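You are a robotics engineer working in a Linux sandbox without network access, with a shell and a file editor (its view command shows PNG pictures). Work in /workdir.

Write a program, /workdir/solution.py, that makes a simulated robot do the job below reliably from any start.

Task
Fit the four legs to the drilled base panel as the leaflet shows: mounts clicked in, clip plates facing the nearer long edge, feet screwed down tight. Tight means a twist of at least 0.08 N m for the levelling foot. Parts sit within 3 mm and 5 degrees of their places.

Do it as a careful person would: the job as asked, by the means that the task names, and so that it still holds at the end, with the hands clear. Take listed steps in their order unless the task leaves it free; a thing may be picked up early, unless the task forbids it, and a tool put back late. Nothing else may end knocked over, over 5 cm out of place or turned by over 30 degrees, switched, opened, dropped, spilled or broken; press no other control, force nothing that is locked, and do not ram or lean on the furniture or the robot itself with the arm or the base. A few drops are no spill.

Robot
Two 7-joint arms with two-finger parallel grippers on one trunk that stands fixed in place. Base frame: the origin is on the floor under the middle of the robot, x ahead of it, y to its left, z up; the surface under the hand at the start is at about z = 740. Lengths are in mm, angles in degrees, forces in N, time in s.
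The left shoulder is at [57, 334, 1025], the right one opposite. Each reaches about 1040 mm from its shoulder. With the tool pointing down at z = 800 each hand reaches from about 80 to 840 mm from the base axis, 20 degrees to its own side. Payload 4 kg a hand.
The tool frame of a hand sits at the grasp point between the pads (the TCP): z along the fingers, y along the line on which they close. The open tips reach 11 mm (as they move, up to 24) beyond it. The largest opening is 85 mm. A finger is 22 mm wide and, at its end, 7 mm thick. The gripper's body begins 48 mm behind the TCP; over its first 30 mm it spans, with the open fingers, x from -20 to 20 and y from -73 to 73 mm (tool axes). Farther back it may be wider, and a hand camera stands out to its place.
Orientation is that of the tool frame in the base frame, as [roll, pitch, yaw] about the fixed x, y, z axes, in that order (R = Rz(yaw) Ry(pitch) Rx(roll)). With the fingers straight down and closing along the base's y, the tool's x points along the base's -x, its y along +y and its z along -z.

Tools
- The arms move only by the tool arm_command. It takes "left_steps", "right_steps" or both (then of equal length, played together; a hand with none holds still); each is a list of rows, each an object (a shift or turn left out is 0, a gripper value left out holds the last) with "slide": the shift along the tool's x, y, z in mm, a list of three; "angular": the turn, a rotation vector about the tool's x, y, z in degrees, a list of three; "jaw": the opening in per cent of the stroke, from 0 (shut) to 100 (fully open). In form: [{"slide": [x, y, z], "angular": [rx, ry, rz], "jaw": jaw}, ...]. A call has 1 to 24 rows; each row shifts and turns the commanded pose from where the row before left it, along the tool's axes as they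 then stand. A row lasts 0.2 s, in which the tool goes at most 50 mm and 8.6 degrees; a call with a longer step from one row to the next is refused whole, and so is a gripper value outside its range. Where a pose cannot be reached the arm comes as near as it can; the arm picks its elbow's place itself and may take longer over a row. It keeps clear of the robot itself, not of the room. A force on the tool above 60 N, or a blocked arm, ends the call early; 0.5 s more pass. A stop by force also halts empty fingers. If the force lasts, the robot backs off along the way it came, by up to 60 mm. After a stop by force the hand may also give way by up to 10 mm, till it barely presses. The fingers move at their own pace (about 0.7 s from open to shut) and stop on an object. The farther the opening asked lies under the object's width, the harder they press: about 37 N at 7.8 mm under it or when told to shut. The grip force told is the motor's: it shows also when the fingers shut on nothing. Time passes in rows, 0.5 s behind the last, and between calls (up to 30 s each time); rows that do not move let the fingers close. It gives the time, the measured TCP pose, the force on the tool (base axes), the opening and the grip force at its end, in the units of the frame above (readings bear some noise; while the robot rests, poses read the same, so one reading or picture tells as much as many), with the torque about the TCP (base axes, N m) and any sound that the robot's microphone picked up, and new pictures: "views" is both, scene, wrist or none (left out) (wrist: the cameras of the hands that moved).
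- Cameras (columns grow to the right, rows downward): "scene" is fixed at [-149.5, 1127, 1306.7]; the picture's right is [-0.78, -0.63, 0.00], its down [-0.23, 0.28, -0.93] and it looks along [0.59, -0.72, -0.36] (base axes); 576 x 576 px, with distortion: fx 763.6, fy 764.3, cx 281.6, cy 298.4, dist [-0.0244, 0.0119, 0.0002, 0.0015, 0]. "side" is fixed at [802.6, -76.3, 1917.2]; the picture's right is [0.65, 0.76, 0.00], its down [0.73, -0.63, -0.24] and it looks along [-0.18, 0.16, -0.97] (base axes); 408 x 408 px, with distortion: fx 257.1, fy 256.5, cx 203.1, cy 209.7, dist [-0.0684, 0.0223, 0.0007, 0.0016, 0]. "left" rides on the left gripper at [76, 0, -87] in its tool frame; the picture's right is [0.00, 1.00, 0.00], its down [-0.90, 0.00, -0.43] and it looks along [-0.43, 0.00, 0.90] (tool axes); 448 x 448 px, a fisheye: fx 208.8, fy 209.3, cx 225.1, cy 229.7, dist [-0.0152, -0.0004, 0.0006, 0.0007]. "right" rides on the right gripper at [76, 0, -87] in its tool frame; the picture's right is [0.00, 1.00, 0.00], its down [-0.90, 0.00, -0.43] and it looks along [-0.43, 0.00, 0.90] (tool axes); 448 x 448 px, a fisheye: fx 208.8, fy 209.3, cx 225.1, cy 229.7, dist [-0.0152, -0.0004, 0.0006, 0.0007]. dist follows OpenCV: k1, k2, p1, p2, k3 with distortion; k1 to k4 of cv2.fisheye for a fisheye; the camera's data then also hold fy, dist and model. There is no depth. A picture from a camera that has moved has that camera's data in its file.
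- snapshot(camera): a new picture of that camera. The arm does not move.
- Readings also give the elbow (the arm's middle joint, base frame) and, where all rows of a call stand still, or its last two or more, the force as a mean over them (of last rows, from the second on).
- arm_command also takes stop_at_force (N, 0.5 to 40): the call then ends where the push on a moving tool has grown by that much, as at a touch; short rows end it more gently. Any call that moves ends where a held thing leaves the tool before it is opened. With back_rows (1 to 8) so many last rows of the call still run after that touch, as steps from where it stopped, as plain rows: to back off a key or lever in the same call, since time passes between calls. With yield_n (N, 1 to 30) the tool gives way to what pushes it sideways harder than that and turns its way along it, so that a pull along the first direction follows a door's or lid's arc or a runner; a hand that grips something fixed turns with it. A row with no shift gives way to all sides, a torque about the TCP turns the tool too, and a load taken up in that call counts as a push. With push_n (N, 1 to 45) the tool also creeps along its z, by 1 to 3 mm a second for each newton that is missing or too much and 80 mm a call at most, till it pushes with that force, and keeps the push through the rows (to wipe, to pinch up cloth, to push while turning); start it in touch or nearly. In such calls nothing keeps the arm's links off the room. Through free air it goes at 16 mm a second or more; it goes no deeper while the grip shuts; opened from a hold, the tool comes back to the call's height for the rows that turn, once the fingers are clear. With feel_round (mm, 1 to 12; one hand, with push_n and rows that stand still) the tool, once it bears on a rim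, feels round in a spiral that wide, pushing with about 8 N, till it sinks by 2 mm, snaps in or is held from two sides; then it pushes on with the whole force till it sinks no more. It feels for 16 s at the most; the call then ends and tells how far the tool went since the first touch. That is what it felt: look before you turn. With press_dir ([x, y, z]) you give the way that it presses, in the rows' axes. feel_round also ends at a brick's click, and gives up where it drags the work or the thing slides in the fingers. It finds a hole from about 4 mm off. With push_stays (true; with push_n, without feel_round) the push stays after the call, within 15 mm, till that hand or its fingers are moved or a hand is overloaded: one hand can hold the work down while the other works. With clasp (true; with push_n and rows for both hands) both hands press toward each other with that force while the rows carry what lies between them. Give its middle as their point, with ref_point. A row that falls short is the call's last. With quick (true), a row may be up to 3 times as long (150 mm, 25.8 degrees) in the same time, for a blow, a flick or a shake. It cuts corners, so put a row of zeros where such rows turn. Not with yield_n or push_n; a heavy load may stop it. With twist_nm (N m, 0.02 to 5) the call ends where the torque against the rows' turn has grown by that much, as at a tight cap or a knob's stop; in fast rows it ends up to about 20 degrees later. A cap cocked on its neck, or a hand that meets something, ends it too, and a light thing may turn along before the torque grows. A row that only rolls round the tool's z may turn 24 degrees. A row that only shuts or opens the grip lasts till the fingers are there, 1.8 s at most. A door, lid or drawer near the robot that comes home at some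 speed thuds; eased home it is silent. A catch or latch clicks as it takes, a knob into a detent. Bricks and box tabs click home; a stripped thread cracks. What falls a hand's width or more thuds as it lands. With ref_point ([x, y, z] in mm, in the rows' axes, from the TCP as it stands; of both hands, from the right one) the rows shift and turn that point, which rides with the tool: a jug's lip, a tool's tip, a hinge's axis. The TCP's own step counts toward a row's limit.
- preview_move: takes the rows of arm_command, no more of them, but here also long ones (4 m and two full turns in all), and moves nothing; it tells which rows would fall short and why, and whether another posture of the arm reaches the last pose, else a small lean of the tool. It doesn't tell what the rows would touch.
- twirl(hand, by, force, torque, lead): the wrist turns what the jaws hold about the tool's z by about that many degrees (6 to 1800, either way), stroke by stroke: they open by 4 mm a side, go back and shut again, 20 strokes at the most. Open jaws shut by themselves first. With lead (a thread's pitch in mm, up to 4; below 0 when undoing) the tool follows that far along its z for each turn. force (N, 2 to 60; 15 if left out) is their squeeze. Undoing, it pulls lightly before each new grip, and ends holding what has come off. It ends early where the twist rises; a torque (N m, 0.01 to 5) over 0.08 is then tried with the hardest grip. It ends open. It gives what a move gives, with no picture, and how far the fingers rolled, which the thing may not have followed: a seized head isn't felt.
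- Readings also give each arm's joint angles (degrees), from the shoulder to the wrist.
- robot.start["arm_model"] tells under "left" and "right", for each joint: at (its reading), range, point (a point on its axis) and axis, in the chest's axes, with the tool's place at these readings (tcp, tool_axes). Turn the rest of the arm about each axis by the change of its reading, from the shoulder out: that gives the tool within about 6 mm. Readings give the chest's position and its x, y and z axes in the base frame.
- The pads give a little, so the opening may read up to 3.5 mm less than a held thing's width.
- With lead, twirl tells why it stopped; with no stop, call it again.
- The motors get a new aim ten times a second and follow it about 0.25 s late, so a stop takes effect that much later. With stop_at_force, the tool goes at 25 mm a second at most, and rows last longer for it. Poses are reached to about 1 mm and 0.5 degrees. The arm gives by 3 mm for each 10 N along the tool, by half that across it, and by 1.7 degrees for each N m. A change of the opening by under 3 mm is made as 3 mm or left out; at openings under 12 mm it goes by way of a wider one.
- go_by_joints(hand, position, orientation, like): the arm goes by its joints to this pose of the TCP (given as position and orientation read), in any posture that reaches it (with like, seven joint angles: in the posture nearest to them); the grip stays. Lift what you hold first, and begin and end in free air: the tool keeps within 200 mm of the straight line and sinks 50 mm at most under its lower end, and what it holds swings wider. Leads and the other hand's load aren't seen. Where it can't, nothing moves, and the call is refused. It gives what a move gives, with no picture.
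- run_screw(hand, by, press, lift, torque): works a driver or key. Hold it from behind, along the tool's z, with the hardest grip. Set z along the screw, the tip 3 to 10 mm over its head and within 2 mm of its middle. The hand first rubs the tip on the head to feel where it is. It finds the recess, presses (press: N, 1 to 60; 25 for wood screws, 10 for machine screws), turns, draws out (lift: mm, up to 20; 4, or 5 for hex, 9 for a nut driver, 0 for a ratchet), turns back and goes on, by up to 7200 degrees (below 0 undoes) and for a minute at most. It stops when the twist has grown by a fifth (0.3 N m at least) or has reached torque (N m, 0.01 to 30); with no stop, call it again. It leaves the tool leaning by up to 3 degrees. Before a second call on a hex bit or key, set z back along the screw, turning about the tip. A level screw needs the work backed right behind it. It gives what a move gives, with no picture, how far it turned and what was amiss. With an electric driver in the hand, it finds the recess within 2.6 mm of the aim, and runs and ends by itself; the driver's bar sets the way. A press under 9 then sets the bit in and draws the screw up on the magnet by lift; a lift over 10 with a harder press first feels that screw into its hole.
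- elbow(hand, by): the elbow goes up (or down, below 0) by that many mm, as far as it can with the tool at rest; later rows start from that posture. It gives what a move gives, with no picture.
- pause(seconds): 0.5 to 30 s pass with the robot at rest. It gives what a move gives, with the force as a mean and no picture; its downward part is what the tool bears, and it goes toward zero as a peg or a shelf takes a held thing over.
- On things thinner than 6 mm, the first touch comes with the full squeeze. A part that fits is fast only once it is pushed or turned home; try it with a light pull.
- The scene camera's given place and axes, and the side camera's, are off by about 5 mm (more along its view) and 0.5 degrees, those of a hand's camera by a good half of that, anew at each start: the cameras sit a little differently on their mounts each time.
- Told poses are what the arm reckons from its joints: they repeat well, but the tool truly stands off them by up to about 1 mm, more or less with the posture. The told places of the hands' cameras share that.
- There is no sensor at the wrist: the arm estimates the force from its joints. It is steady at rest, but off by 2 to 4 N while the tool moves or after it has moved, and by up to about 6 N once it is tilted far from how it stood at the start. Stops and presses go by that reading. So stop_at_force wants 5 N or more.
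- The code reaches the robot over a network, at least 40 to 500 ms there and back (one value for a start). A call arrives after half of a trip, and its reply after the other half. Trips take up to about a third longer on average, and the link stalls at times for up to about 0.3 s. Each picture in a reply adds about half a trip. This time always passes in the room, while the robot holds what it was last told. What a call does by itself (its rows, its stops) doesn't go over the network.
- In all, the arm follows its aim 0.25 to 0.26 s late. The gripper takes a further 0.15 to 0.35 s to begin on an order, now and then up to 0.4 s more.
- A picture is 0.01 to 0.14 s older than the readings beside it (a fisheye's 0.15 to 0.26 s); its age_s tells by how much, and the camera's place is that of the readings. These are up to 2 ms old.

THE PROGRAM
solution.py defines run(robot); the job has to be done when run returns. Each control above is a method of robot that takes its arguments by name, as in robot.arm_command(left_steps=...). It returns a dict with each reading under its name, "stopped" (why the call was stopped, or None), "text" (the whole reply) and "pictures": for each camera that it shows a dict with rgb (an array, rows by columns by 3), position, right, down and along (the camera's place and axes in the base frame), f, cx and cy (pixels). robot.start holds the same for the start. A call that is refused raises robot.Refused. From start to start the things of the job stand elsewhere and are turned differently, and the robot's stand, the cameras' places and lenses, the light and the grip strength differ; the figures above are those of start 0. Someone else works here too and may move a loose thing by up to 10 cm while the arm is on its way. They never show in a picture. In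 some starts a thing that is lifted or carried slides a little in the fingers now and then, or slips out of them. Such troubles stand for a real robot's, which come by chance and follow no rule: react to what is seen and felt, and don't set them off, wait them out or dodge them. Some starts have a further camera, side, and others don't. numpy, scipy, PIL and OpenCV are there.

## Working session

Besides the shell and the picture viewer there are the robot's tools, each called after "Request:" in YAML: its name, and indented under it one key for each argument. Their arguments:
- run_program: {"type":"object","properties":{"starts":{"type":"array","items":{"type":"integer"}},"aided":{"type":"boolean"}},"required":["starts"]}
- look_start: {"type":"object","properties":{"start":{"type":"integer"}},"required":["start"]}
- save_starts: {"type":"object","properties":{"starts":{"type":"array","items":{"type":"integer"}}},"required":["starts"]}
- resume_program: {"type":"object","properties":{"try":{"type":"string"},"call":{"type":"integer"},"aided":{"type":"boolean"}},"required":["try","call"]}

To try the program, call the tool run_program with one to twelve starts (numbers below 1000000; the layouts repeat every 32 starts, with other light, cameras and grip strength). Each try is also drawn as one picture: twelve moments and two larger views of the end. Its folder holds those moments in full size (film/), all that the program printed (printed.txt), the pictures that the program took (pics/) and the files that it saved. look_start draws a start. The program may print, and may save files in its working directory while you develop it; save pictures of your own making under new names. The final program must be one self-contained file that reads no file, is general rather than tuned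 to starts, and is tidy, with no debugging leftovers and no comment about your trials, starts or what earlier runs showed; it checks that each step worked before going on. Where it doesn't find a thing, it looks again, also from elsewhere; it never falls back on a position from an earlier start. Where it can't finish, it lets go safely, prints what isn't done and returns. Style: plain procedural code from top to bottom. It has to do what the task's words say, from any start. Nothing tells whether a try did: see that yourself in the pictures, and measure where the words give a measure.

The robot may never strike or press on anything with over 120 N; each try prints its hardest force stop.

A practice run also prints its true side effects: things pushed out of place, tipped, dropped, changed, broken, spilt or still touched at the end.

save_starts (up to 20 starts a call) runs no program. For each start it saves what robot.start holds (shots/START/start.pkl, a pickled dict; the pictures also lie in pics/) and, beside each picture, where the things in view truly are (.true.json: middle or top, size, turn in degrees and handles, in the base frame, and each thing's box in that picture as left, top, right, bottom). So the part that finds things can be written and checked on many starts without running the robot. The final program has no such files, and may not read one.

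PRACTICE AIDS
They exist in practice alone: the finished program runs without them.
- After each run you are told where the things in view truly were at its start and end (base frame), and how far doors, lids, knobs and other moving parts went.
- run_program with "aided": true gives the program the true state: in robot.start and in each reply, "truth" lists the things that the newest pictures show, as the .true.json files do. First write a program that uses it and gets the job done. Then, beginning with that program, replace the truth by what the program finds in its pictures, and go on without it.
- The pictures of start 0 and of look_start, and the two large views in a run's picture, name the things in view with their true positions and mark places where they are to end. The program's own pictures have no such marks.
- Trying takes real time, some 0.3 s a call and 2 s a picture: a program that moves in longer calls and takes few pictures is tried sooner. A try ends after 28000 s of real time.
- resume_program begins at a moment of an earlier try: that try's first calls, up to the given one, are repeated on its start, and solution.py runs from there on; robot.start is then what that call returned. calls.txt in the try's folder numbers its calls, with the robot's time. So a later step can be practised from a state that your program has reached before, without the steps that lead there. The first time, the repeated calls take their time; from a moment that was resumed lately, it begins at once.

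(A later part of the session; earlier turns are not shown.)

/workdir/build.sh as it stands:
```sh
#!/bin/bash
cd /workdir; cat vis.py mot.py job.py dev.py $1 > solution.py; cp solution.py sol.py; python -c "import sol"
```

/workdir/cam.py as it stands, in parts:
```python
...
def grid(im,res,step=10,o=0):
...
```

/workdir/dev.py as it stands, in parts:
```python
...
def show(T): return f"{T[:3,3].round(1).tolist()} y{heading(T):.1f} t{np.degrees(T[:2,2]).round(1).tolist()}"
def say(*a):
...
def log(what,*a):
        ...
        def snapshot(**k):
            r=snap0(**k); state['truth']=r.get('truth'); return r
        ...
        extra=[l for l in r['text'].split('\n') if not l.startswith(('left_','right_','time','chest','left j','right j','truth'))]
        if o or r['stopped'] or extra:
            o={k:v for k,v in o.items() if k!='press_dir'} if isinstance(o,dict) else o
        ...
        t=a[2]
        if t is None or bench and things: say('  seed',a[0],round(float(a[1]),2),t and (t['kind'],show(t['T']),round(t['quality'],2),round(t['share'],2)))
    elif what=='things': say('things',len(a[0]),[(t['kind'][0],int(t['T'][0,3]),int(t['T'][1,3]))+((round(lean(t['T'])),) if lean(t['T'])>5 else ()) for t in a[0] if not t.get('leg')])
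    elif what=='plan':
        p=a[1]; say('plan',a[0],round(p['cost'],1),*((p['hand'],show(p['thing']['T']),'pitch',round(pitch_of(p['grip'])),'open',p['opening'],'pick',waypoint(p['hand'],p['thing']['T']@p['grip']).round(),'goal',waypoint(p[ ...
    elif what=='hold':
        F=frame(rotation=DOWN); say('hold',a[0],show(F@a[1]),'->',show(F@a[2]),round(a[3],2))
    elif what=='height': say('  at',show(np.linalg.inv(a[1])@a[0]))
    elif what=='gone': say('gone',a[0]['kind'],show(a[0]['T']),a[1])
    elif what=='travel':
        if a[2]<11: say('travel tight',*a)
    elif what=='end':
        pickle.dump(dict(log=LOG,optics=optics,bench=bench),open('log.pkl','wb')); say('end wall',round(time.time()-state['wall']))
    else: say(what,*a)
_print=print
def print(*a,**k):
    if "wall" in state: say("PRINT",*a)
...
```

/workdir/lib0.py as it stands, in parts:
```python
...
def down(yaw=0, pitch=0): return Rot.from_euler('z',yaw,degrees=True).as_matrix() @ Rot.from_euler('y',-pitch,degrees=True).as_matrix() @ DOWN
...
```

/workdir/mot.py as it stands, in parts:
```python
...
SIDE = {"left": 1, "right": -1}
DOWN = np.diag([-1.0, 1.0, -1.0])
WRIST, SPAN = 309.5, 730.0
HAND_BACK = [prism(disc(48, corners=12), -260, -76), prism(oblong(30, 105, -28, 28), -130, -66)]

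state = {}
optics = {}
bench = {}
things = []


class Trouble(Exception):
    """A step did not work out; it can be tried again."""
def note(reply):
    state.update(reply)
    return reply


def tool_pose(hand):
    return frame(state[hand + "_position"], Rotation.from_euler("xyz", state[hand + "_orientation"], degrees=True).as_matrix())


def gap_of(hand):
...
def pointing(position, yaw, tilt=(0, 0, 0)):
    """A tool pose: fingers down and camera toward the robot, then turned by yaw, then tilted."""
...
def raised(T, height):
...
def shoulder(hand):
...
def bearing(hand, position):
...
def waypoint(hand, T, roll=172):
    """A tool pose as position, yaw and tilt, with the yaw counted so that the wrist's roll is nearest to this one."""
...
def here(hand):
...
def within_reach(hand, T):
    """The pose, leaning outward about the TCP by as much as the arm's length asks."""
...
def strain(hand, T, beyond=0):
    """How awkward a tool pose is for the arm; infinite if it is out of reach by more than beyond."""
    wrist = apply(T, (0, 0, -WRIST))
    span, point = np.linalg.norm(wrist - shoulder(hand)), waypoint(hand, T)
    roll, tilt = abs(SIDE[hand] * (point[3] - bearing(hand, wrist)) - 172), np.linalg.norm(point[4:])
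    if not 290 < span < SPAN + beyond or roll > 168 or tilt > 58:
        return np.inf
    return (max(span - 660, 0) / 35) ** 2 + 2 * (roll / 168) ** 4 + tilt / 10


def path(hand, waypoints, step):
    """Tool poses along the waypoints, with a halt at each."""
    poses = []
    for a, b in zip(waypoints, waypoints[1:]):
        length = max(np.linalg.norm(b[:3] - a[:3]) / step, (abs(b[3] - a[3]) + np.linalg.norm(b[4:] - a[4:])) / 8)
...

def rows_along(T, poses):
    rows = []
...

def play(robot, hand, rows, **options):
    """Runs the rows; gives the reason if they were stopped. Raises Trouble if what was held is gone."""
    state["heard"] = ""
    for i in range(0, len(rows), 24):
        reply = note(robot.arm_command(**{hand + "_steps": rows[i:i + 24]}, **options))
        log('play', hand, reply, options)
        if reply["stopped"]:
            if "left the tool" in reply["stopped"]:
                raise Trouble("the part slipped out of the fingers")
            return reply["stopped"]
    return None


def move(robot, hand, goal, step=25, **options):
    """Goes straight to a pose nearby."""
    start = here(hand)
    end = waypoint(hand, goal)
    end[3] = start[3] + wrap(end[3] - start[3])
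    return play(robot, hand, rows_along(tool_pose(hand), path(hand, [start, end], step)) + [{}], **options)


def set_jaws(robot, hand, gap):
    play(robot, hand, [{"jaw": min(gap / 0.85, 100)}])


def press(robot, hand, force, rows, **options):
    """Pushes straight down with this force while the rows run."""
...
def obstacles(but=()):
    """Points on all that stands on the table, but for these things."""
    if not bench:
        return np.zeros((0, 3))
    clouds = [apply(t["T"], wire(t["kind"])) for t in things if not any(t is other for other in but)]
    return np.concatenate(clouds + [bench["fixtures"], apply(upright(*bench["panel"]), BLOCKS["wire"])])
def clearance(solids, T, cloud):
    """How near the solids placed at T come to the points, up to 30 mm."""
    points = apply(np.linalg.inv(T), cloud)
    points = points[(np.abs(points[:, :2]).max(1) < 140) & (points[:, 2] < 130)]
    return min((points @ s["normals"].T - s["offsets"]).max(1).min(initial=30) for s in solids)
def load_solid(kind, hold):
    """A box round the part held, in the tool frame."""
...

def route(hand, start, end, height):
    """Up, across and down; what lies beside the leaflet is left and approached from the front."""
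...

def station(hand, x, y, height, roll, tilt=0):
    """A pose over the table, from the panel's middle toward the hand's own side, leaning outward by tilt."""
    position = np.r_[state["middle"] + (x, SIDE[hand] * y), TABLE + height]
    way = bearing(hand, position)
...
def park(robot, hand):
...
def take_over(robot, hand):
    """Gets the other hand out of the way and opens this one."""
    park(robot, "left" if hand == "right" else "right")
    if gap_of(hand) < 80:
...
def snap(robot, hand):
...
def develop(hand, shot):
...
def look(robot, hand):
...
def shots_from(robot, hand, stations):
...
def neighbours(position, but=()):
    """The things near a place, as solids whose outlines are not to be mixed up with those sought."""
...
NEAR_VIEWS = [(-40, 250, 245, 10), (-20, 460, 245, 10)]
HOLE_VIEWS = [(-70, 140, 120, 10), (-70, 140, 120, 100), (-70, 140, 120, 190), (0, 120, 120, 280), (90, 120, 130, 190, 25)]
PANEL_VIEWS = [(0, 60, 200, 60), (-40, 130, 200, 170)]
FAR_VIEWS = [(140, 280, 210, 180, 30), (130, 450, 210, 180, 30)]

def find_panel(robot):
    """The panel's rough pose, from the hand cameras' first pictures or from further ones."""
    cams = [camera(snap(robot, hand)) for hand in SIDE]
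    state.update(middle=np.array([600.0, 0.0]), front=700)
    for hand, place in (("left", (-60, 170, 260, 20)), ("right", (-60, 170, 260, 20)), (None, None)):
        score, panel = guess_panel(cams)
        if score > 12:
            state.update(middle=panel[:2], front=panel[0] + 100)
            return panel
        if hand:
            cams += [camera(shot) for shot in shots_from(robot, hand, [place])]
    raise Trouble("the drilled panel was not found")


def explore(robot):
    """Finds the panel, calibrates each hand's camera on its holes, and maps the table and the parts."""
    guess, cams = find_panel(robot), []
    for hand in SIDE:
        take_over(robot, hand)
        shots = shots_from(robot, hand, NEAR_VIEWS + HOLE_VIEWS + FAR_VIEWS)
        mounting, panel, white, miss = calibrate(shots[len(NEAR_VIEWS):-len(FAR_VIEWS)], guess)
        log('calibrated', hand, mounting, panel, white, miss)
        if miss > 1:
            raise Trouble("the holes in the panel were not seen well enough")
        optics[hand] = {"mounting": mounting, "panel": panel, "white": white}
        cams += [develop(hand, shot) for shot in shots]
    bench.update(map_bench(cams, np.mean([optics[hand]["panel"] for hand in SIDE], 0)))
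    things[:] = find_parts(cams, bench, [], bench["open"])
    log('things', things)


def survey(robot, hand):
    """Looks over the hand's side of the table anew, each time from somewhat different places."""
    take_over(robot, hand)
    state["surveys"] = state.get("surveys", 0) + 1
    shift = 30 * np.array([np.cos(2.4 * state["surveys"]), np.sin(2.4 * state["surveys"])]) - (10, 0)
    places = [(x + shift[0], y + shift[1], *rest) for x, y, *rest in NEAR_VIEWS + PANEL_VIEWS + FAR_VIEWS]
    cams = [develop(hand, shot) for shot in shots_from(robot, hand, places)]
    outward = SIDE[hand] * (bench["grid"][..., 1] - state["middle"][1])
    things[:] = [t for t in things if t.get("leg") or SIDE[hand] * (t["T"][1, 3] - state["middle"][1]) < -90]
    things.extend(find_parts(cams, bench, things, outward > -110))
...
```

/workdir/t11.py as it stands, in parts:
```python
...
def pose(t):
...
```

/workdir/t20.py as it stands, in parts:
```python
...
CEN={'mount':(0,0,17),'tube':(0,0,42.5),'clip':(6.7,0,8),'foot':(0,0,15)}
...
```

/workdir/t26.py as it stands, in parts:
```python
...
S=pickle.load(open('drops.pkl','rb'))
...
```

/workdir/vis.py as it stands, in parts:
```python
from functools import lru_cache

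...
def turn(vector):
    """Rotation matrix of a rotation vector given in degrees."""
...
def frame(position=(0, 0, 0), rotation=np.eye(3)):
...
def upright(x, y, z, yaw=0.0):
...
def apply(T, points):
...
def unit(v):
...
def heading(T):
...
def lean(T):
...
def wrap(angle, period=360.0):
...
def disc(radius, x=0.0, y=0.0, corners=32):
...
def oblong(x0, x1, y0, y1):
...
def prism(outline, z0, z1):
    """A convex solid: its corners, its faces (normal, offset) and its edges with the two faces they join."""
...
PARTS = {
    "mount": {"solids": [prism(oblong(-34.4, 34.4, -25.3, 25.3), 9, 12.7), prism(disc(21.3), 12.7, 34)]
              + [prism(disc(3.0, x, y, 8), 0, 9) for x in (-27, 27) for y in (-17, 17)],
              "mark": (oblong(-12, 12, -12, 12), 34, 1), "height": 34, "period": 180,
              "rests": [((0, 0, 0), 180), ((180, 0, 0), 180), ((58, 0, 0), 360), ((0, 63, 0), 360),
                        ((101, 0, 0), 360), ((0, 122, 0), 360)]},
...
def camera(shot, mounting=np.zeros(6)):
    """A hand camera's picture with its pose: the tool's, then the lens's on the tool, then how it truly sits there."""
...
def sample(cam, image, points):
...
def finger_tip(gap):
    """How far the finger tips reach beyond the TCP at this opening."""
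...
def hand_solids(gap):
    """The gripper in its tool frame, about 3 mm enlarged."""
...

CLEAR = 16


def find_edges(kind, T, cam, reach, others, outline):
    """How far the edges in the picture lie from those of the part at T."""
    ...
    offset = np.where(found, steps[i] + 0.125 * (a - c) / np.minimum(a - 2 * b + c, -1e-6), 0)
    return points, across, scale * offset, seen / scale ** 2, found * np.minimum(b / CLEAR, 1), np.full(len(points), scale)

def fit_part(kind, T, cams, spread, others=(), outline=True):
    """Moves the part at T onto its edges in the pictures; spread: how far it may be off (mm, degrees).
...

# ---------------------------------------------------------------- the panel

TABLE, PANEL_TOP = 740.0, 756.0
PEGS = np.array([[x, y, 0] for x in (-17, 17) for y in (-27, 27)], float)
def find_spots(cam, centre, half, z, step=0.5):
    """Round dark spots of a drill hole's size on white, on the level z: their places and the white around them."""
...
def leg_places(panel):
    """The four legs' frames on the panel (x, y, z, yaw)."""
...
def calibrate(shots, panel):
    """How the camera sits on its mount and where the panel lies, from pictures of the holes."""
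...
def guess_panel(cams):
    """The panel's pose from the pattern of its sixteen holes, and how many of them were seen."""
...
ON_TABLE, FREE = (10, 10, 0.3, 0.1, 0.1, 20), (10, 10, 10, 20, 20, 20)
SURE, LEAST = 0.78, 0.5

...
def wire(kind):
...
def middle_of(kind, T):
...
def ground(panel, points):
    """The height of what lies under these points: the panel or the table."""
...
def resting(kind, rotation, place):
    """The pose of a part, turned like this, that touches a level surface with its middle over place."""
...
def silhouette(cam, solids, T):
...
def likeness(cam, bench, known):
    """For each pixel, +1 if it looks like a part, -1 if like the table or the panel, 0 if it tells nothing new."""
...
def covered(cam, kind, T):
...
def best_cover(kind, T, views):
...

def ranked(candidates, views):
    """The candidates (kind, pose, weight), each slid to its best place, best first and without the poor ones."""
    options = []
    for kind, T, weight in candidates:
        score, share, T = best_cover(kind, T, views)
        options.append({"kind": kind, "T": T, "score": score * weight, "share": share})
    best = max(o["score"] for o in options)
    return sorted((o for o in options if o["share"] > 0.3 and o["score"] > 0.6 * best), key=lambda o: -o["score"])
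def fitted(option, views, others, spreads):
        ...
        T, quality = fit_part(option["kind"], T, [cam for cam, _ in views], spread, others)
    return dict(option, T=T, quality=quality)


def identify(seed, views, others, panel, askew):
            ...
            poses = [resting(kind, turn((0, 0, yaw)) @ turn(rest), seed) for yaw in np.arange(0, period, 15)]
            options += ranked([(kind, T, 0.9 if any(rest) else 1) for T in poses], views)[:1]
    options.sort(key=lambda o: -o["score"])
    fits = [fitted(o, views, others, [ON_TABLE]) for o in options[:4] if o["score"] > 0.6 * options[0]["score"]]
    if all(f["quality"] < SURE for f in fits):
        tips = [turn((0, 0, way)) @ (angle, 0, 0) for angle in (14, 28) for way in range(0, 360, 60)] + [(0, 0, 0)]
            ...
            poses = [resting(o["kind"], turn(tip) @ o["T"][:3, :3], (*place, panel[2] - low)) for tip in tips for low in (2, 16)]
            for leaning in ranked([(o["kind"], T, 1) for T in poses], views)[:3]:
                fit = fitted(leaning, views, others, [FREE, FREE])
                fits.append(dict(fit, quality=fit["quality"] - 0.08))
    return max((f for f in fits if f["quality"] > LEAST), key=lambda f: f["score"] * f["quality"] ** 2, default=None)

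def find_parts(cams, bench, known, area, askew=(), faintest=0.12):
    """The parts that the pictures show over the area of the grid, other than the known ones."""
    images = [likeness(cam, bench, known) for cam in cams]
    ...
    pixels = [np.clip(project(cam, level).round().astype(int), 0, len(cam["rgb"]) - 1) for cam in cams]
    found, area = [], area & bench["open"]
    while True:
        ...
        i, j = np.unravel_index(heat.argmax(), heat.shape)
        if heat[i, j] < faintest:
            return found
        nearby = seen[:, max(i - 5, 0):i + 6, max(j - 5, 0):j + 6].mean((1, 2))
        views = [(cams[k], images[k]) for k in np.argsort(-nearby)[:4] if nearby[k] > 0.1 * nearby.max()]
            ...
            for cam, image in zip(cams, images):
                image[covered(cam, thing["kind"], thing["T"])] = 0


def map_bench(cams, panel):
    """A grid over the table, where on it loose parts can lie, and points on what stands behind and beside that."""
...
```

```bash
cd /workdir && mkdir -p old && cp vis.py mot.py job.py old/ && python - <<'EOF'
s=open('vis.py').read()
s=s.replace("CLEAR = 16\n\n\n","").replace("np.minimum(b / CLEAR, 1)","np.minimum(b / 16, 1)")
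s=s.replace("SURE, LEAST = 0.78, 0.5","SURE = {\"mount\": 0.78, \"tube\": 0.75, \"foot\": 0.8, \"clip\": 0.6}")
s=s.replace('if all(f["quality"] < SURE for f in fits):','if all(f["quality"] < SURE[f["kind"]] for f in fits):').replace('f["quality"] > LEAST','f["quality"] > 0.48')
s=s.replace('''    options = []
    for kind, T, weight in candidates:
        score, share, T = best_cover(kind, T, views)
        options.append({"kind": kind, "T": T, "score": score * weight, "share": share})
''','''    options = []
    for T in poses:
        score, share, T = best_cover(kind, T, views)
        options.append({"kind": kind, "T": T, "score": score * weight, "share": share})
''').replace('''def ranked(candidates, views):
    """The candidates (kind, pose, weight), each slid''','''def ranked(kind, poses, views, weight=1.0):
    """The poses of a part, each slid''')
s=s.replace("ranked([(kind, T, 0.9 if any(rest) else 1) for T in poses], views)[:1]","ranked(kind, poses, views, 0.9 if any(rest) else 1)[:1]")
s=s.replace('ranked([(o["kind"], T, 1) for T in poses], views)[:3]','ranked(o["kind"], poses, views)[:3]')
s=s.replace('''    return dict(option, T=T, quality=quality)
''','''    if option["kind"] == "clip" and lean(T) > 90:
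        T = T @ frame((0, 0, PARTS["clip"]["height"]), turn((180, 0, 0)))
    return dict(option, T=T, quality=quality)
''')
s=s.replace('''    """The parts that the pictures show over the area of the grid, other than the known ones."""''','''    """The parts that the pictures show over the area of the grid, other than the known ones,
    and the places where something unexplained lies."""''')
s=s.replace('found, area = [], area & bench["open"]','found, doubts, area = [], [], area & bench["open"]')
s=s.replace('''        if heat[i, j] < faintest:
            return found
''','''        if heat[i, j] < faintest:
            return found, doubts
''')
s=s.replace('''                image[covered(cam, thing["kind"], thing["T"])] = 0
''','''                image[covered(cam, thing["kind"], thing["T"])] = 0
        elif all(np.linalg.norm(grid[i, j] - place) > 60 for place in doubts):
            doubts.append(grid[i, j])
''')
s=s.replace('''# ---------------------------------------------------------------- the panel
''','''
def find_plate(cam, seat):
    """By how many degrees a seated clip's plate is turned from its place, and how clearly its inner edge shows."""
    yaw, out, y = np.meshgrid(np.radians(np.arange(-40, 40.1, 0.5)), np.arange(26.3, 30.4, 0.25), np.r_[-20:-8, 9:21], indexing="ij")

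    def light(x):
        points = np.stack([x * np.cos(yaw) - y * np.sin(yaw), x * np.sin(yaw) + y * np.cos(yaw), np.full(y.shape, 16)], -1)
        return sample(cam, cam["tones"], apply(seat, points.reshape(-1, y.shape[2], 3)))[..., 0].reshape(y.shape)
    step = np.log((light(out + 1) + 10) / (light(out - 1) + 10))
    contrast = step.mean(2) - 0.5 * step.std(2)
    best = np.unravel_index(contrast.argmax(), contrast.shape)
    return np.degrees(yaw[best][0]), contrast[best]

# ---------------------------------------------------------------- the panel
''')
open('vis.py','w').write(s)

s=open('mot.py').read()
s=s.replace("HAND_BACK = [prism(disc(48, corners=12), -260, -76), prism(oblong(30, 105, -28, 28), -130, -66)]",
            "HAND_BACK = [prism(disc(48, corners=12), -370, -76), prism(oblong(30, 105, -28, 28), -130, -66)]")
s=s.replace('''things = []

''','''things = []
held = {}

''',1)
s=s.replace('''    state.update(reply)
    return reply
''','''    state.update(reply)
    if "snap" in reply.get("text", ""):
        state["clicked"] = True
    return reply
''')
s=s.replace('''    wrist = apply(T, (0, 0, -WRIST))
    span, point = np.linalg.norm(wrist - shoulder(hand)), waypoint(hand, T)
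    roll, tilt = abs(SIDE[hand] * (point[3] - bearing(hand, wrist)) - 172), np.linalg.norm(point[4:])
    if not 290 < span < SPAN + beyond or roll > 168 or tilt > 58:
        return np.inf
    return (max(span - 660, 0) / 35) ** 2 + 2 * (roll / 168) ** 4 + tilt / 10
''','''    wrist = apply(T, (0, 0, -WRIST))
    span = np.linalg.norm(wrist - shoulder(hand))
    if not 290 < span < SPAN + beyond or T[2, 2] > -0.48:
        return np.inf
    point = waypoint(hand, T)
    roll, tilt = abs(SIDE[hand] * (point[3] - bearing(hand, wrist)) - 172), np.linalg.norm(point[4:])
    elbow = np.arccos(min((FOREARM ** 2 + span ** 2 - UPPER_ARM ** 2) / (2 * FOREARM * span), 1))
    bend = np.degrees(np.arccos(unit(wrist - shoulder(hand)) @ T[:3, 2]) - 0.7 * elbow)
    if roll > 168 - tilt / 3 or bend > 110:
        return np.inf
    return (max(span - 660, 0) / 35) ** 2 + 2 * (roll / 168) ** 4 + tilt / 10
''')
s=s.replace("WRIST, SPAN = 309.5, 730.0","UPPER_ARM, FOREARM, WRIST, SPAN = 421.0, 315.0, 309.5, 730.0")
a=s.index("def path("); b=s.index("def rows_along(")
s=s[:a]+'''def between(corners, step):
    """Waypoints along the corners, a row apart."""
    points = [corners[0]]
    for a, b in zip(corners, corners[1:]):
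        length = max(np.linalg.norm(b[:3] - a[:3]) / step, (abs(b[3] - a[3]) + np.linalg.norm(b[4:] - a[4:])) / 8)
        points += list(np.linspace(a, b, int(length + 0.99) + 1)[1:])
    return np.array(points)


def pose_at(hand, point):
    return within_reach(hand, pointing(point[:3], point[3], point[4:]))


'''+s[b:]
a=s.index("def play("); b=s.index("def set_jaws(")
s=s[:a]+'''def play(robot, hand, rows, **options):
    """Runs the rows; gives the reason if they were stopped. Raises Trouble if what was held is gone."""
    state["hand"] = hand
    for i in range(0, len(rows), 24):
        reply = note(robot.arm_command(**{hand + "_steps": rows[i:i + 24]}, **options))
        log('play', hand, reply, options)
        if held and ("left the tool" in (reply["stopped"] or "") or gap_of(hand) < held["width"] - 8):
            held.clear()
            raise Trouble("the part slipped out of the fingers")
        if reply["stopped"]:
            return reply["stopped"]
    return None


def follow(robot, hand, points, **options):
    return play(robot, hand, rows_along(tool_pose(hand), [pose_at(hand, p) for p in points]) + [{}], **options)


def move(robot, hand, goal, step=25, **options):
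    """Goes straight to a pose nearby."""
    start, end = here(hand), waypoint(hand, goal)
    end[3] = start[3] + wrap(end[3] - start[3])
    return follow(robot, hand, between([start, end], step)[1:], **options)


'''+s[b:]
s=s.replace('''    if not bench:
        return np.zeros((0, 3))
''','')
s=s.replace("points = points[(np.abs(points[:, :2]).max(1) < 140) & (points[:, 2] < 130)]","points = points[(np.abs(points[:, :2]).max(1) < 140) & (points[:, 2] < 130) & (points[:, 2] > -400)]")
a=s.index("def route("); b=s.index("def station(")
s=s[:a]+'''def headroom(solids, T, cloud, margin):
    """How far the solids placed at T have to rise to clear the ground and the points by this margin."""
    corners = apply(T, np.concatenate([s["corners"] for s in solids]))
    rise = np.max(ground(bench["panel"], corners) + margin - corners[:, 2])
    near = np.all((cloud[:, :2] > corners[:, :2].min(0) - margin) & (cloud[:, :2] < corners[:, :2].max(0) + margin), axis=1)
    points = apply(np.linalg.inv(T), cloud[near])
    for s in solids:
        rate = -s["normals"] @ T[2, :3]
        rate = np.where(np.abs(rate) < 1e-9, 1e-9, rate)
        t = (s["offsets"] + margin - points @ s["normals"].T) / rate
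        enters, leaves = t[:, rate < 0].max(1), t[:, rate > 0].min(1)
        rise = leaves[enters < leaves].max(initial=rise)
    return rise


def skim(hand, corners, solids, cloud, floor, step):
    """Waypoints over the corners, no lower than floor and just high enough to clear what lies under them."""
    points = between([np.r_[c[:2], floor, c[3:]] for c in corners], step)
    for _ in range(2):
        points[:, 2] += [max(headroom(solids, pose_at(hand, p), cloud, 11), 0) for p in points]
    apart = np.abs(np.arange(len(points))[:, None] - np.arange(len(points)))
    points[:, 2] = np.max(points[:, 2] - step * np.maximum(apart - 1, 0), axis=1)
    return points


def exposure(points):
    """How much harm a part could take that fell on this way: from high up, or near the table's edges."""
    local = apply(np.linalg.inv(upright(*bench["panel"])), points[:, :3])
    inside = np.minimum(local[:, 0] + 200, 600 - np.abs(local[:, 1]))
    return np.sum(local[:, 2] + 150 * np.exp(-inside / 70))


def travel(robot, hand, goal, load=None):
    """Takes the hand to a pose: up, across and down. What lies beside the leaflet is left and approached from the
    front. An empty hand passes over all the parts; a load is carried slowly and low, round what stands tall."""
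    start, end, cloud = here(hand), waypoint(hand, goal), obstacles()
    solids = hand_solids(gap_of(hand)) + HAND_BACK + ([load] if load else [])
    front = bench["panel"][0] + 100
    a, b = (np.r_[min(point[0], front), point[1:]] for point in (start, end))
    if np.linalg.norm(end[:2] - start[:2]) < 30:
        a, b = start, end
    if load:
        aside = np.r_[unit(np.array([b[1] - a[1], a[0] - b[0]])), np.zeros(5)]
        middles = [(a + b) / 2 + offset * aside for offset in (0, -40, 40, -80, 80, -120, 120)]
        step, floor = 24, min(start[2], end[2])
        points = min((skim(hand, [start, a, m, b, end], solids, cloud, floor, step)
                      for m in middles[:1] + [m for m in middles[1:] if m[0] < front]), key=exposure)
    else:
        step = 45
        points = skim(hand, [start, a, b, end], solids, cloud, max(start[2], end[2], TABLE + 145), step)
    log('travel', hand, points, load)
    stopped = follow(robot, hand, np.r_[between([start, points[0]], step)[1:], points, between([points[-1], end], step)])
    miss = np.linalg.inv(tool_pose(hand)) @ within_reach(hand, goal)
    if stopped or np.linalg.norm(miss[:3, 3]) > 8 or Rotation.from_matrix(miss[:3, :3]).magnitude() > 0.1:
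        raise Trouble("the %s arm did not get to its place (%s)" % (hand, stopped or "out of reach"))


'''+s[b:]
s=s.replace('position = np.r_[state["middle"] + (x, SIDE[hand] * y), TABLE + height]','position = np.r_[bench["panel"][:2] + (x, SIDE[hand] * y), TABLE + height]')
a=s.index("def find_panel(")
s=s[:a]+'''def find_panel(robot):
    """The panel's rough pose, from what the hands see where they are or from further places."""
    bench.update(panel=np.array([600, 0, PANEL_TOP, 0]), fixtures=np.zeros((0, 3)))
    cams = [camera(snap(robot, hand)) for hand in SIDE]
    for hand, roll in (("left", 20), ("right", 20), ("left", 110), ("right", 110), (None, None)):
        score, panel = guess_panel(cams)
        if score > 12:
            return panel
        if hand:
            take_over(robot, hand)
            cams += [camera(shot) for shot in shots_from(robot, hand, [(-60, 170 - roll, 260, roll)])]
    raise Trouble("the drilled panel was not found")


def lacking(known):
    return [kind for kind in PARTS if sum(t["kind"] == kind for t in known) < 4]


def recognise(cams, area):
    """Adds the parts that the pictures show in the area to the things; gives the places still unexplained."""
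    found, doubts = find_parts(cams, bench, things, area)
    things.extend(t for t in found if t["quality"] > SURE[t["kind"]])
    if lacking(things):
        found, doubts = find_parts(cams, bench, things, area, lacking(things), 0.15)
        for thing in sorted(found, key=lambda t: -t["quality"]):
            things.extend([thing] if thing["kind"] in lacking(things) else [])
    log('things', things)
    return doubts


def within(radius, places):
    return np.any([np.linalg.norm(bench["grid"][..., :2] - p[:2], axis=2) < radius for p in places], 0)


def look_closer(robot, doubts):
    """While a part is missing, looks at the unexplained places from nearby and from three sides."""
    for place in doubts[:3]:
        if lacking(things):
            x, y = place[:2] - bench["panel"][:2]
            hand = "left" if y > 0 else "right"
            take_over(robot, hand)
            views = [(min(x, 130) - 20, abs(y), 160, roll, 20 * (x > 130)) for roll in (50, 170, 290)]
            recognise([develop(hand, shot) for shot in shots_from(robot, hand, views)], within(70, [place]))


def explore(robot):
    """Finds the panel, calibrates each hand's camera on its holes, and maps the table and the parts."""
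    cams = []
    bench["panel"] = find_panel(robot)
    for hand in SIDE:
        take_over(robot, hand)
        shots = shots_from(robot, hand, NEAR_VIEWS + HOLE_VIEWS + FAR_VIEWS)
        mounting, panel, white, miss = calibrate(shots[len(NEAR_VIEWS):-len(FAR_VIEWS)], bench["panel"])
        log('calibrated', hand, mounting, panel, white, miss)
        if miss > 1:
            raise Trouble("the holes in the panel were not seen well enough")
        optics[hand] = {"mounting": mounting, "panel": panel, "white": white}
        cams += [develop(hand, shot) for shot in shots]
    bench.update(map_bench(cams, np.mean([optics[hand]["panel"] for hand in SIDE], 0)))
    things.clear()
    look_closer(robot, recognise(cams, bench["open"]))


def survey(robot, hand):
    """Looks over the hand's side of the table anew, each time from somewhat different places."""
    take_over(robot, hand)
    state["surveys"] += 1
    shift = 30 * np.array([np.cos(2.4 * state["surveys"]), np.sin(2.4 * state["surveys"])]) - (10, 0)
    places = [(x + shift[0], y + shift[1], *rest) for x, y, *rest in FAR_VIEWS[::-1] + PANEL_VIEWS + NEAR_VIEWS]
    cams = [develop(hand, shot) for shot in shots_from(robot, hand, places)]
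    middle = bench["panel"][1]
    things[:] = [t for t in things if t.get("leg") or SIDE[hand] * (middle_of(t["kind"], t["T"])[1] - middle) < -90]
    look_closer(robot, recognise(cams, SIDE[hand] * (bench["grid"][..., 1] - middle) > -110))


def has_changed(cam, around):
    """Whether the picture shows a loose part gone from its place, or one newly come near these places.
    A place that was looked into before is not told again."""
    image = likeness(cam, bench, [])
    changes = find_parts([cam], bench, things, within(130, around), faintest=0.25)[0]
    for thing in things:
        values = image[silhouette(cam, PARTS[thing["kind"]]["solids"], thing["T"])]
        if not thing.get("leg") and np.count_nonzero(values) > 400 and values.sum() < -0.4 * np.count_nonzero(values):
            changes.append(thing)
    places = [t["T"][:3, 3] for t in changes if all(np.linalg.norm(t["T"][:3, 3] - p) > 30 for p in state["changes"])]
    log('changes', changes, places)
    state["changes"] += places
    return bool(places)
'''
s=s.replace("state = {}\n",'state = {"hand": "right", "surveys": 0, "changes": [], "avoided": [], "tried": []}\n')
open('mot.py','w').write(s)
EOF
cat > job.py <<'EOF'

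# ---------------------------------------------------------------- choosing a grip

ROUND = [(azimuth, 0) for azimuth in range(0, 360, 15)]
# Ways to grip: the width between the pads, the turns (azimuth, roll) of the closing line, the ends of the line
# along which the pads touch, and a cost.
GRIPS = {
    "mount": [(43, ROUND, ((0, 0, 15), (0, 0, 34)), 0),
              (51, [(0, 0), (180, 0)], ((-12, 0, 11), (12, 0, 11)), 6),
              (69, [(90, 0), (270, 0)], ((0, -12, 11), (0, 12, 11)), 6)],
    "tube": [(34, ROUND, ((0, 0, 58), (0, 0, 85)), 0)],
    "clip": [(42.5, [(azimuth, 0) for azimuth in (0, 180, -12, 12, 168, 192)], ((0, 0, 0), (0, 0, 16)), 0),
             (16, [(0, 90), (0, -90)], ((15, 0, 8), (31, 0, 8)), 6)],
    "foot": [(53.5, ROUND, ((0, 0, 16), (0, 0, 29.5)), 0)],
}
TIP_PLACES = np.array([(x, 0, z) for x in np.arange(-10, 10.1, 2) for z in np.arange(-4, 20.1, 0.5)])
# Height of a part's base over the panel where it meets its seat, where it is surely in, and where it is home.
SEATS = {"mount": (0, -3.5, -9), "tube": (25, 21, 5.5), "clip": (90.5, 86, 25), "foot": (90.5, 89.3, 74)}


def grips(kind, T, pitches):
    """Ways to grip the part at T, each with its tool pose in the part's frame, its width and its cost."""
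    for width, turns, ends, extra in GRIPS[kind]:
        line = np.linspace(*ends, 15)
        corners = np.array([(x, y * (width / 2 + 14), 0) for x in (-11, 11) for y in (-1, 1)])
        for (azimuth, roll), pitch in product(turns, pitches):
            centre = frame(line.mean(0), turn((0, 0, azimuth)) @ turn((roll, 0, 0)) @ turn((0, pitch, 0)) @ DOWN)
            axes = (T @ centre)[2, :3]
            if axes[2] > -0.49 or abs(axes[1]) > 0.45:
                continue
            body, touch = (apply(np.linalg.inv(centre), points) for points in (wire(kind), line))
            wider = body[np.abs(body[:, 1]) > width / 2 + 1.5] - TIP_PLACES[:, None]
            tips = apply(T @ centre, corners + TIP_PLACES[:, None])
            free = (~np.any((np.abs(wider[..., 0]) < 13) & (wider[..., 2] < 2), axis=1)
                    & np.all(tips[..., 2] > ground(bench["panel"], tips) + 1.5, axis=1)
                    & (TIP_PLACES[:, 2] - body[:, 2].min() < 45))
            touch = touch - TIP_PLACES[:, None]
            depth = np.clip(np.minimum(11 - np.abs(touch[..., 0]), -touch[..., 2]) / 6, 0, 1).mean(1)
            score = np.where(free, depth - 0.004 * np.abs(TIP_PLACES[:, 0]) - 0.0005 * TIP_PLACES[:, 2], 0)
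            if score.max() > 0.25:
                askew = kind in ("mount", "clip") and azimuth % 90 != 0
                yield {"grip": centre @ frame(TIP_PLACES[score.argmax()] - (0, 0, finger_tip(width))), "width": width,
                       "centre": line.mean(0), "cost": extra + 1.5 * askew + 8 * (1 - score.max()) + 20 * abs(axes[1])}


def crowding(solids, T, cloud):
    room = clearance(solids + HAND_BACK, T, cloud)
    return 30 / (room + 2) if room > -0.5 else np.inf


def effort(hand, T, beyond=0):
    """The strain of a tool pose, and more for each time that a pose like it has led to trouble."""
    alike = sum(np.linalg.norm(T[:3, 3] - p[:3, 3]) < 40 and np.trace(T[:3, :3].T @ p[:3, :3]) > 2.8 for p in state["avoided"])
    return strain(hand, T, beyond) + 4 * alike


def cheapest(plans):
    return min(plans, key=lambda p: p["cost"], default={"cost": np.inf})


def plan(hand, thing, pitches, goals, cost_at):
    """The cheapest way for the hand to take the thing to one of the goals; cost_at(goal, way) prices that end."""
    T, cloud = thing["T"], obstacles([thing])
    ways, best = [], {"cost": np.inf}
    for way in grips(thing["kind"], T, pitches):
        tool = T @ way["grip"]
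        cost = way["cost"] + effort(hand, tool)
        if cost < np.inf and headroom(HAND_BACK, tool, cloud[:0], 3) < 0:
            extra, opening = min((crowding(hand_solids(round(opening)), tool, cloud) + 20 / (opening - way["width"]), opening)
                                 for opening in (way["width"] + 10, min(way["width"] + 20, 85)))
            ways.append(dict(way, cost=cost + extra, opening=opening, hand=hand, thing=thing))
    for way in sorted(ways, key=lambda w: w["cost"])[:150]:
        for goal in goals if way["cost"] < best["cost"] else ():
            best = cheapest([best, dict(way, goal=goal, cost=way["cost"] + cost_at(goal, way))])
    return best


def seat_of(leg, kind):
    return leg["place"] @ upright(0, 0, SEATS[kind][2], {"mount": 90, "clip": leg["facing"]}.get(kind, 0))


def over_seat(kind, goal, height):
    """The pose of a part this far above where it meets its seat."""
    return raised(goal, SEATS[kind][0] - SEATS[kind][2] + height)


def beside_seat(kind, goal, grip):
    """The tool pose from which the camera sees both the part in the hand and, straight below it, its seat."""
    tool = over_seat(kind, goal, 14) @ grip
    return frame(-70 * unit(tool[:3, 0] * (1, 1, 0))) @ tool


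def plan_fitting(leg, thing):
    hand, kind = leg["hand"], thing["kind"]
    cloud = obstacles([thing] + [t for t in things if t.get("leg") is leg])
    cloud = cloud[np.linalg.norm(cloud[:, :2] - leg["place"][:2, 3], axis=1) < 230]

    def cost_at(goal, way):
        grip, fingers = way["grip"], hand_solids(round(way["width"] + 12))
        beside = beside_seat(kind, goal, grip)
        cost = effort(hand, over_seat(kind, goal, 4) @ grip, 20 * (kind == "foot")) + strain(hand, beside, 25) / 3
        if cost == np.inf or way["width"] != GRIPS[kind][0][0]:
            return np.inf
        cost += 0.4 * (180 - lean(grip)) + exposure(beside[None, :3, 3]) / 25 + 4 * (kind == "clip" and grip[0, 0] < 0)
        if kind == "foot":
            return cost
        return cost + crowding(fingers, goal @ grip, cloud) + crowding(fingers + [load_solid(kind, np.linalg.inv(grip))], beside, cloud)
    goals = [seat_of(leg, kind) @ upright(0, 0, 0, yaw) for yaw in range(0, 360, PARTS[kind]["period"])]
    return plan(hand, thing, (0,) if kind == "foot" else (0, -5, 5, -10, 10), goals, cost_at)


def free_place(hand, but=()):
    """The place on the middle of the panel that is farthest from other things."""
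    cloud, panel = obstacles(but), upright(*optics[hand]["panel"])
    places = [apply(panel, (x, SIDE[hand] * y, 0)) for x in (-30, 30, -75) for y in (20, -30)]
    return max(places, key=lambda p: min(np.linalg.norm(cloud[:, :2] - p[:2], axis=1).min(), 85))


def righted(T, left):
    """The rotation of T turned toward upright by the shortest way, until it leans by this much."""
    axis = np.cross(T[:3, 2], (0, 0, 1))
    return turn(unit(axis) * (lean(T) - left)) @ T[:3, :3]


def hang(tool, width):
    """How far over its place a part has to be let go, so that the hand stays off the panel."""
    return max(headroom(hand_solids(round(width + 12)) + HAND_BACK, tool, np.zeros((0, 3)), -2), 0)


def plan_staging(hand, thing):
    """A way to stand the thing on the middle of the panel, or to turn it there as far upright as the wrist allows."""
    kind, T = thing["kind"], thing["T"]
    place, cloud = free_place(hand, [thing]), obstacles([thing])
    cloud = cloud[np.linalg.norm(cloud[:, :2] - place[:2], axis=1) < 400]
    if lean(T) < 10 and np.linalg.norm(T[:3, 3] - place) < 25:
        return {"cost": np.inf}

    def cost_at(goal, way):
        tool = goal @ way["grip"]
        cost = effort(hand, tool) + (10 + lean(goal) / 4) * (lean(goal) > 1)
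        if cost == np.inf:
            return cost
        fall = hang(tool, way["width"])
        return cost + fall * (3 if kind == "tube" else 0.7) + crowding(hand_solids(round(way["width"] + 12)), raised(tool, fall), cloud)
    if lean(T) > 165:
        T = T @ frame(rotation=turn((179.9 - lean(T) + 0.5, 0, 0)))
    leans = [0] + [left for left in ((85,) if kind == "tube" else (20, 40, 66)) if left < lean(T) - 30]
    goals = [resting(kind, turn((0, 0, yaw)) @ righted(T, left), place) for left in leans for yaw in range(0, 360, 30)]
    return plan(hand, thing, range(-55, 56, 5) if lean(T) < 10 else range(-180, 180, 4), goals, cost_at)

# ---------------------------------------------------------------- handling a part

def hover(way):
    """The tool pose over a planned grip, from which the fingers go straight down."""
    tool = way["thing"]["T"] @ way["grip"]
    return raised(tool, max(TABLE + 145 - tool[2, 3], 45))


def look_before_gripping(robot, way):
    """Checks from above that the thing and the way to its goal are as known, and refines the thing's pose."""
    hand, thing = way["hand"], way["thing"]
    kind, cam, others = thing["kind"], look(robot, hand), neighbours(thing["T"][:3, 3], [thing])
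    yaws = (0, -22, 22, 45) if kind == "tube" and lean(thing["T"]) < 10 else (0,)
    T, quality = max((fit_part(kind, thing["T"] @ upright(0, 0, 0, yaw), [cam], (5, 5, 0.3, 0.1, 0.1, 5), others)
                      for yaw in yaws), key=lambda fit: fit[1])
    log('shot', hand, 'pick', cam, (kind, thing["T"], T, quality))
    moved = quality < SURE[kind] - 0.22 or np.linalg.norm(middle_of(kind, T) - middle_of(kind, thing["T"])) > 8
    if moved or has_changed(cam, np.linspace(T[:3, 3], way["goal"][:3, 3], 4)):
        raise Trouble("things are not where they were")
    thing["T"] = T


def pick_up(robot, way):
    """Grips the planned thing, and notes its pose in the tool frame."""
    hand, thing = way["hand"], way["thing"]
    state["tried"] = [thing["T"] @ way["grip"], way["goal"] @ way["grip"]]
    take_over(robot, hand)
    travel(robot, hand, hover(way))
    if not thing.get("leg"):
        look_before_gripping(robot, way)
    kind, T, tool = thing["kind"], thing["T"], thing["T"] @ way["grip"]
    set_jaws(robot, hand, way["opening"])
    move(robot, hand, raised(hover(way), -10))
    move(robot, hand, tool, step=10, stop_at_force=12)
    if np.linalg.norm(tool_pose(hand)[:3, 3] - tool[:3, 3]) > 4:
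        raise Trouble("the fingers met something on the way to the " + kind)
    set_jaws(robot, hand, 0)
    things[:] = [t for t in things if t is not thing]
    if abs(state[hand + "_finger_gap"] - way["width"] + 0.5) > 4:
        raise Trouble("the fingers did not close on the " + kind)
    hold = np.linalg.inv(tool_pose(hand)) @ T
    held.update(hand=hand, kind=kind, width=way["width"], centre=way["centre"],
                hold=frame((0, -apply(hold, way["centre"])[1], 0)) @ hold)


def carry(robot, tool):
    travel(robot, held["hand"], tool, load_solid(held["kind"], held["hold"]))


def measure_hold(cam):
    """Notes the part's pose in the fingers as the hand's camera sees it; tells whether it has slid."""
    kind, tool = held["kind"], cam["tool"]
    T = tool @ held["hold"]
    centre, others = apply(T, held["centre"]), neighbours(T[:3, 3])
    kept, quality = fit_part(kind, T, [cam], (2, 2, 0.5, 1, 1, 8), others)
    slides = [raised(T, -down) for down in (4, 8, 12, 16)] + [frame(x * tool[:3, 0]) @ T for x in (-6, 6)]
    slides += [frame(centre, turn(angle * tool[:3, 1])) @ frame(-centre) @ T for angle in (-10, 10)]
    slid, better = max((fit_part(kind, start, [cam], (2, 2, 4, 5, 5, 8), others) for start in slides), key=lambda fit: fit[1])
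    has_slid = better > max(quality + 0.08, 0.5) and np.abs(apply(slid, wire(kind)) - apply(kept, wire(kind))).max() > 3
    log('hold', kind, held["hold"], np.linalg.inv(tool) @ kept, quality, np.linalg.inv(tool) @ slid, better, has_slid)
    if kind == "clip" and quality < SURE[kind]:
        kept = T
    held["hold"] = np.linalg.inv(tool) @ (slid if has_slid else kept)
    return has_slid


def tool_for(goal):
    """The tool pose that puts the part held at the goal."""
    tool = within_reach(held["hand"], goal @ np.linalg.inv(held["hold"]))
    return frame(goal[:3, 3] - (tool @ held["hold"])[:3, 3]) @ tool


def let_go(robot, hand):
    """Opens the fingers a little if they press on something, draws them straight up and opens them wide."""
    held.clear()
    if state[hand + "_finger_force"] > 5 and gap_of(hand) > 5:
        set_jaws(robot, hand, gap_of(hand) + 12)
    T = tool_pose(hand)
    if T[2, 3] < TABLE + 144:
        move(robot, hand, raised(T, max(TABLE + 150 - T[2, 3], 45)), step=15)
    if gap_of(hand) < 80:
        set_jaws(robot, hand, 85)


def set_down(robot, goal):
    """Puts the part held down gently at the goal."""
    hand, kind = held["hand"], held["kind"]
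    fall = hang(tool_for(goal), held["width"])
    carry(robot, raised(tool_for(goal), fall + 14))
    cam = look(robot, hand)
    log('shot', hand, 'stage', cam, (kind, held["hold"]))
    if measure_hold(cam):
        move(robot, hand, raised(tool_for(goal), fall + 14))
    move(robot, hand, raised(tool_for(goal), fall or -3), step=2, stop_at_force=6)
    T = tool_pose(hand) @ held["hold"]
    things.append({"kind": kind, "T": resting(kind, righted(T, lean(goal)), (*middle_of(kind, T)[:2], bench["panel"][2]))})
    let_go(robot, hand)


def free_hand(robot):
    """Puts down what is still held, on the panel or else straight below, and lifts the hand clear."""
    hand = state["hand"]
    if held:
        T = tool_pose(hand) @ held["hold"]
        try:
            set_down(robot, resting(held["kind"], righted(T, lean(T) * (lean(T) > 20)), free_place(hand)))
        except Trouble:
            if held:
                held.clear()
                move(robot, hand, raised(tool_pose(hand), TABLE - tool_pose(hand)[2, 3]), step=5, stop_at_force=6)
    let_go(robot, hand)


def distance(thing, place):
    return np.linalg.norm(middle_of(thing["kind"], thing["T"])[:2] - place[:2])


def choose(robot, leg, kind, wanted):
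    """A way to take a part of this kind to the leg. A part that is toppled, out of the hand's reach or in the way
    is first stood on the middle of the panel."""
    hand = leg["hand"]
    for _ in range(6):
        loose = sorted((t for t in things if not t.get("leg")), key=lambda t: -SIDE[hand] * t["T"][1, 3])
        at_seat = [t for t in loose if distance(t, leg["place"][:3, 3]) < 62]
        own = [t for t in at_seat or loose if t["kind"] == kind][:wanted]
        direct = cheapest(plan_fitting(leg, t) for t in own if lean(t["T"]) < 10 and len(at_seat) < 2)
        log('plan', 'direct', direct)
        if direct["cost"] < 55:
            return direct
        way = cheapest(plan_staging(h, t) for t in at_seat or own for h in SIDE)
        if way["cost"] == np.inf:
            if direct["cost"] < np.inf:
                return direct
            around = [t for t in loose if any(0 < distance(t, middle_of(kind, o["T"])) < 120 for o in own)]
            way = cheapest(plan_staging(h, t) for t in around for h in SIDE)
        log('plan', 'staging', way)
        if way["cost"] == np.inf:
            break
        toppled = lean(way["thing"]["T"]) > 10
        pick_up(robot, way)
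        set_down(robot, way["goal"])
        if toppled:
            survey(robot, way["hand"])
    raise Trouble("no %s was found that can be gripped" % kind)

# ---------------------------------------------------------------- fitting a part

def locate_seat(leg, kind, cam):
    """Moves the leg's place to where the picture shows what takes this part: holes, socket or tube mouth."""
    place = leg["place"]
    if kind == "mount":
        holes = apply(place, PEGS)
        spots = find_spots(cam, place[:2, 3], (40, 50), place[2, 3], 0.25)[0]
        shifts = [s - h for h in holes for s in spots if np.linalg.norm(s - h) < 7]
        shift, seen = np.mean(shifts or [np.zeros(3)], 0), len(shifts) >= 3
        log('seat', kind, shift, len(shifts))
    else:
        below = "mount" if kind == "tube" else "tube"
        T, quality = fit_part(below, seat_of(leg, below), [cam], (3, 3, 0.3, 0.05, 0.05, 0.5), outline=below == "mount")
        shift, seen = T[:3, 3] - place[:3, 3], quality > 0.5
        log('seat', kind, shift, quality)
    if not seen:
        raise Trouble("the seat for the %s was not seen" % kind)
    leg["place"] = frame((shift[0], shift[1], 0)) @ place


def nearest_seat(leg, kind):
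    """Of the right poses for the part held, the one that it is turned least from."""
    seat = seat_of(leg, kind)
    twist = heading(tool_pose(leg["hand"]) @ held["hold"]) - heading(seat)
    return seat @ upright(0, 0, 0, twist if kind == "foot" else twist - wrap(twist, PARTS[kind]["period"]))


def aim(robot, leg, kind, goal):
    """Brings the part held to just over its seat, by one picture that shows them both."""
    hand = leg["hand"]
    carry(robot, beside_seat(kind, goal, np.linalg.inv(held["hold"])))
    cam = look(robot, hand)
    log('shot', hand, 'aim', cam, (kind, held["hold"], leg["place"]))
    if measure_hold(cam):
        if kind == "foot" or lean(cam["tool"] @ held["hold"]) > 12:
            raise Trouble("the %s slid in the fingers" % kind)
        carry(robot, beside_seat(kind, goal, np.linalg.inv(held["hold"])))
    locate_seat(leg, kind, cam)
    goal = nearest_seat(leg, kind)
    move(robot, hand, tool_for(over_seat(kind, goal, 14)), step=18)
    move(robot, hand, tool_for(over_seat(kind, goal, 3)), step=5, stop_at_force=8)


def height_of(leg, hold):
    """How high over the panel the base of the part in the hand is."""
    log('height', (tool_pose(leg["hand"]) @ hold), leg["place"])
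    return (tool_pose(leg["hand"]) @ hold)[2, 3] - leg["place"][2, 3]


def enter(robot, leg, kind):
    """Lowers the part with a light push, and feels for the way in if it bears on the rim; tells whether it is in."""
    twists = [{"angular": [0, 0, 2 * way]} for way in [1] * 4 + [-1] * 8 + [1] * 4]
    trials = [(8, [{}] * 8, {})] + [(8, twists, {})] * (kind == "tube") + [(12, [{}] * 4, {"feel_round": 3})]
    for force, rows, options in trials:
        press(robot, leg["hand"], force, rows, **options)
        if height_of(leg, held["hold"]) < SEATS[kind][1] or (kind == "mount" and state["clicked"]):
            return True
    return False


def click_in(robot, leg, hold):
    """Pushes a mount ever harder until it clicks; one that is fully down after repeated tries counts as in."""
    leg["pushes"] += 1
    rocking = [{"angular": [0.4 * a, 0.4 * b, 0]} for a, b in [(1, 0), (0, 1), (-1, 0), (-1, 0), (0, -1), (0, -1), (1, 0), (0, 1)]]
    for force, rows in ((20, [{}] * 8), (32, [{}] * 8), (45, [{}] * 8), (45, rocking * 2)):
        if not state["clicked"]:
            press(robot, leg["hand"], force, rows)
            log('height', (tool_pose(leg["hand"]) @ hold), leg["place"])
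    return state["clicked"] or (leg["pushes"] > 2 and height_of(leg, hold) < SEATS["mount"][2] + 2)


def slide_home(robot, leg, kind, hold):
    for force in (8, 10, 14, 20):
        press(robot, leg["hand"], force, [{}] * (24 if kind == "clip" and force == 8 else 10))
        if height_of(leg, hold) < SEATS[kind][2] + 2:
            return True
    return False


def screw_down(robot, hand):
    for _ in range(4):
        reply = note(robot.twirl(hand=hand, by=720, force=20, torque=0.15, lead=4))
        log('play', hand, reply, 'twirl')
        if reply["stopped"]:
            return "twist" in reply["stopped"]
    return False


def put_in(robot, leg, way):
    """Grips the part, takes it to its seat unless it is there already, and drives it home."""
    hand, kind, in_seat = leg["hand"], way["thing"]["kind"], bool(way["thing"].get("leg"))
    pick_up(robot, way)
    if in_seat:
        goal = nearest_seat(leg, kind)
        T = tool_pose(hand) @ held["hold"]
        move(robot, hand, tool_for(frame(T[:3, 3], goal[:3, :3]) if kind == "clip" else T), step=5, stop_at_force=15)
    else:
        goal, state["clicked"] = way["goal"], False
    for attempt in range(3):
        if attempt or not in_seat:
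            aim(robot, leg, kind, goal)
        if enter(robot, leg, kind):
            break
    else:
        raise Trouble("the %s did not go into its seat" % kind)
    hold = held["hold"]
    held.clear()
    if kind == "foot":
        if leg["driven"]:
            note(robot.twirl(hand=hand, by=-360, force=20, lead=-4))
        leg["driven"] = screw_down(robot, hand)
    else:
        leg["driven"] = click_in(robot, leg, hold) if kind == "mount" else slide_home(robot, leg, kind, hold)
    let_go(robot, hand)


def inspect(robot, leg, kind):
    """Looks at the leg from its clip plate's side; gives the pose of the part in its seat, or None if none is there."""
    hand, seat = leg["hand"], seat_of(leg, kind)
    take_over(robot, hand)
    view = leg["place"] @ upright(0, 0, 160 if kind == "foot" else 134, leg["facing"])
    travel(robot, hand, pointing(view[:3, 3], heading(view) + 180))
    cam = look(robot, hand)
    log('shot', hand, 'check', cam, (kind, seat))
    if kind == "clip":
        yaw, contrast = find_plate(cam, seat)
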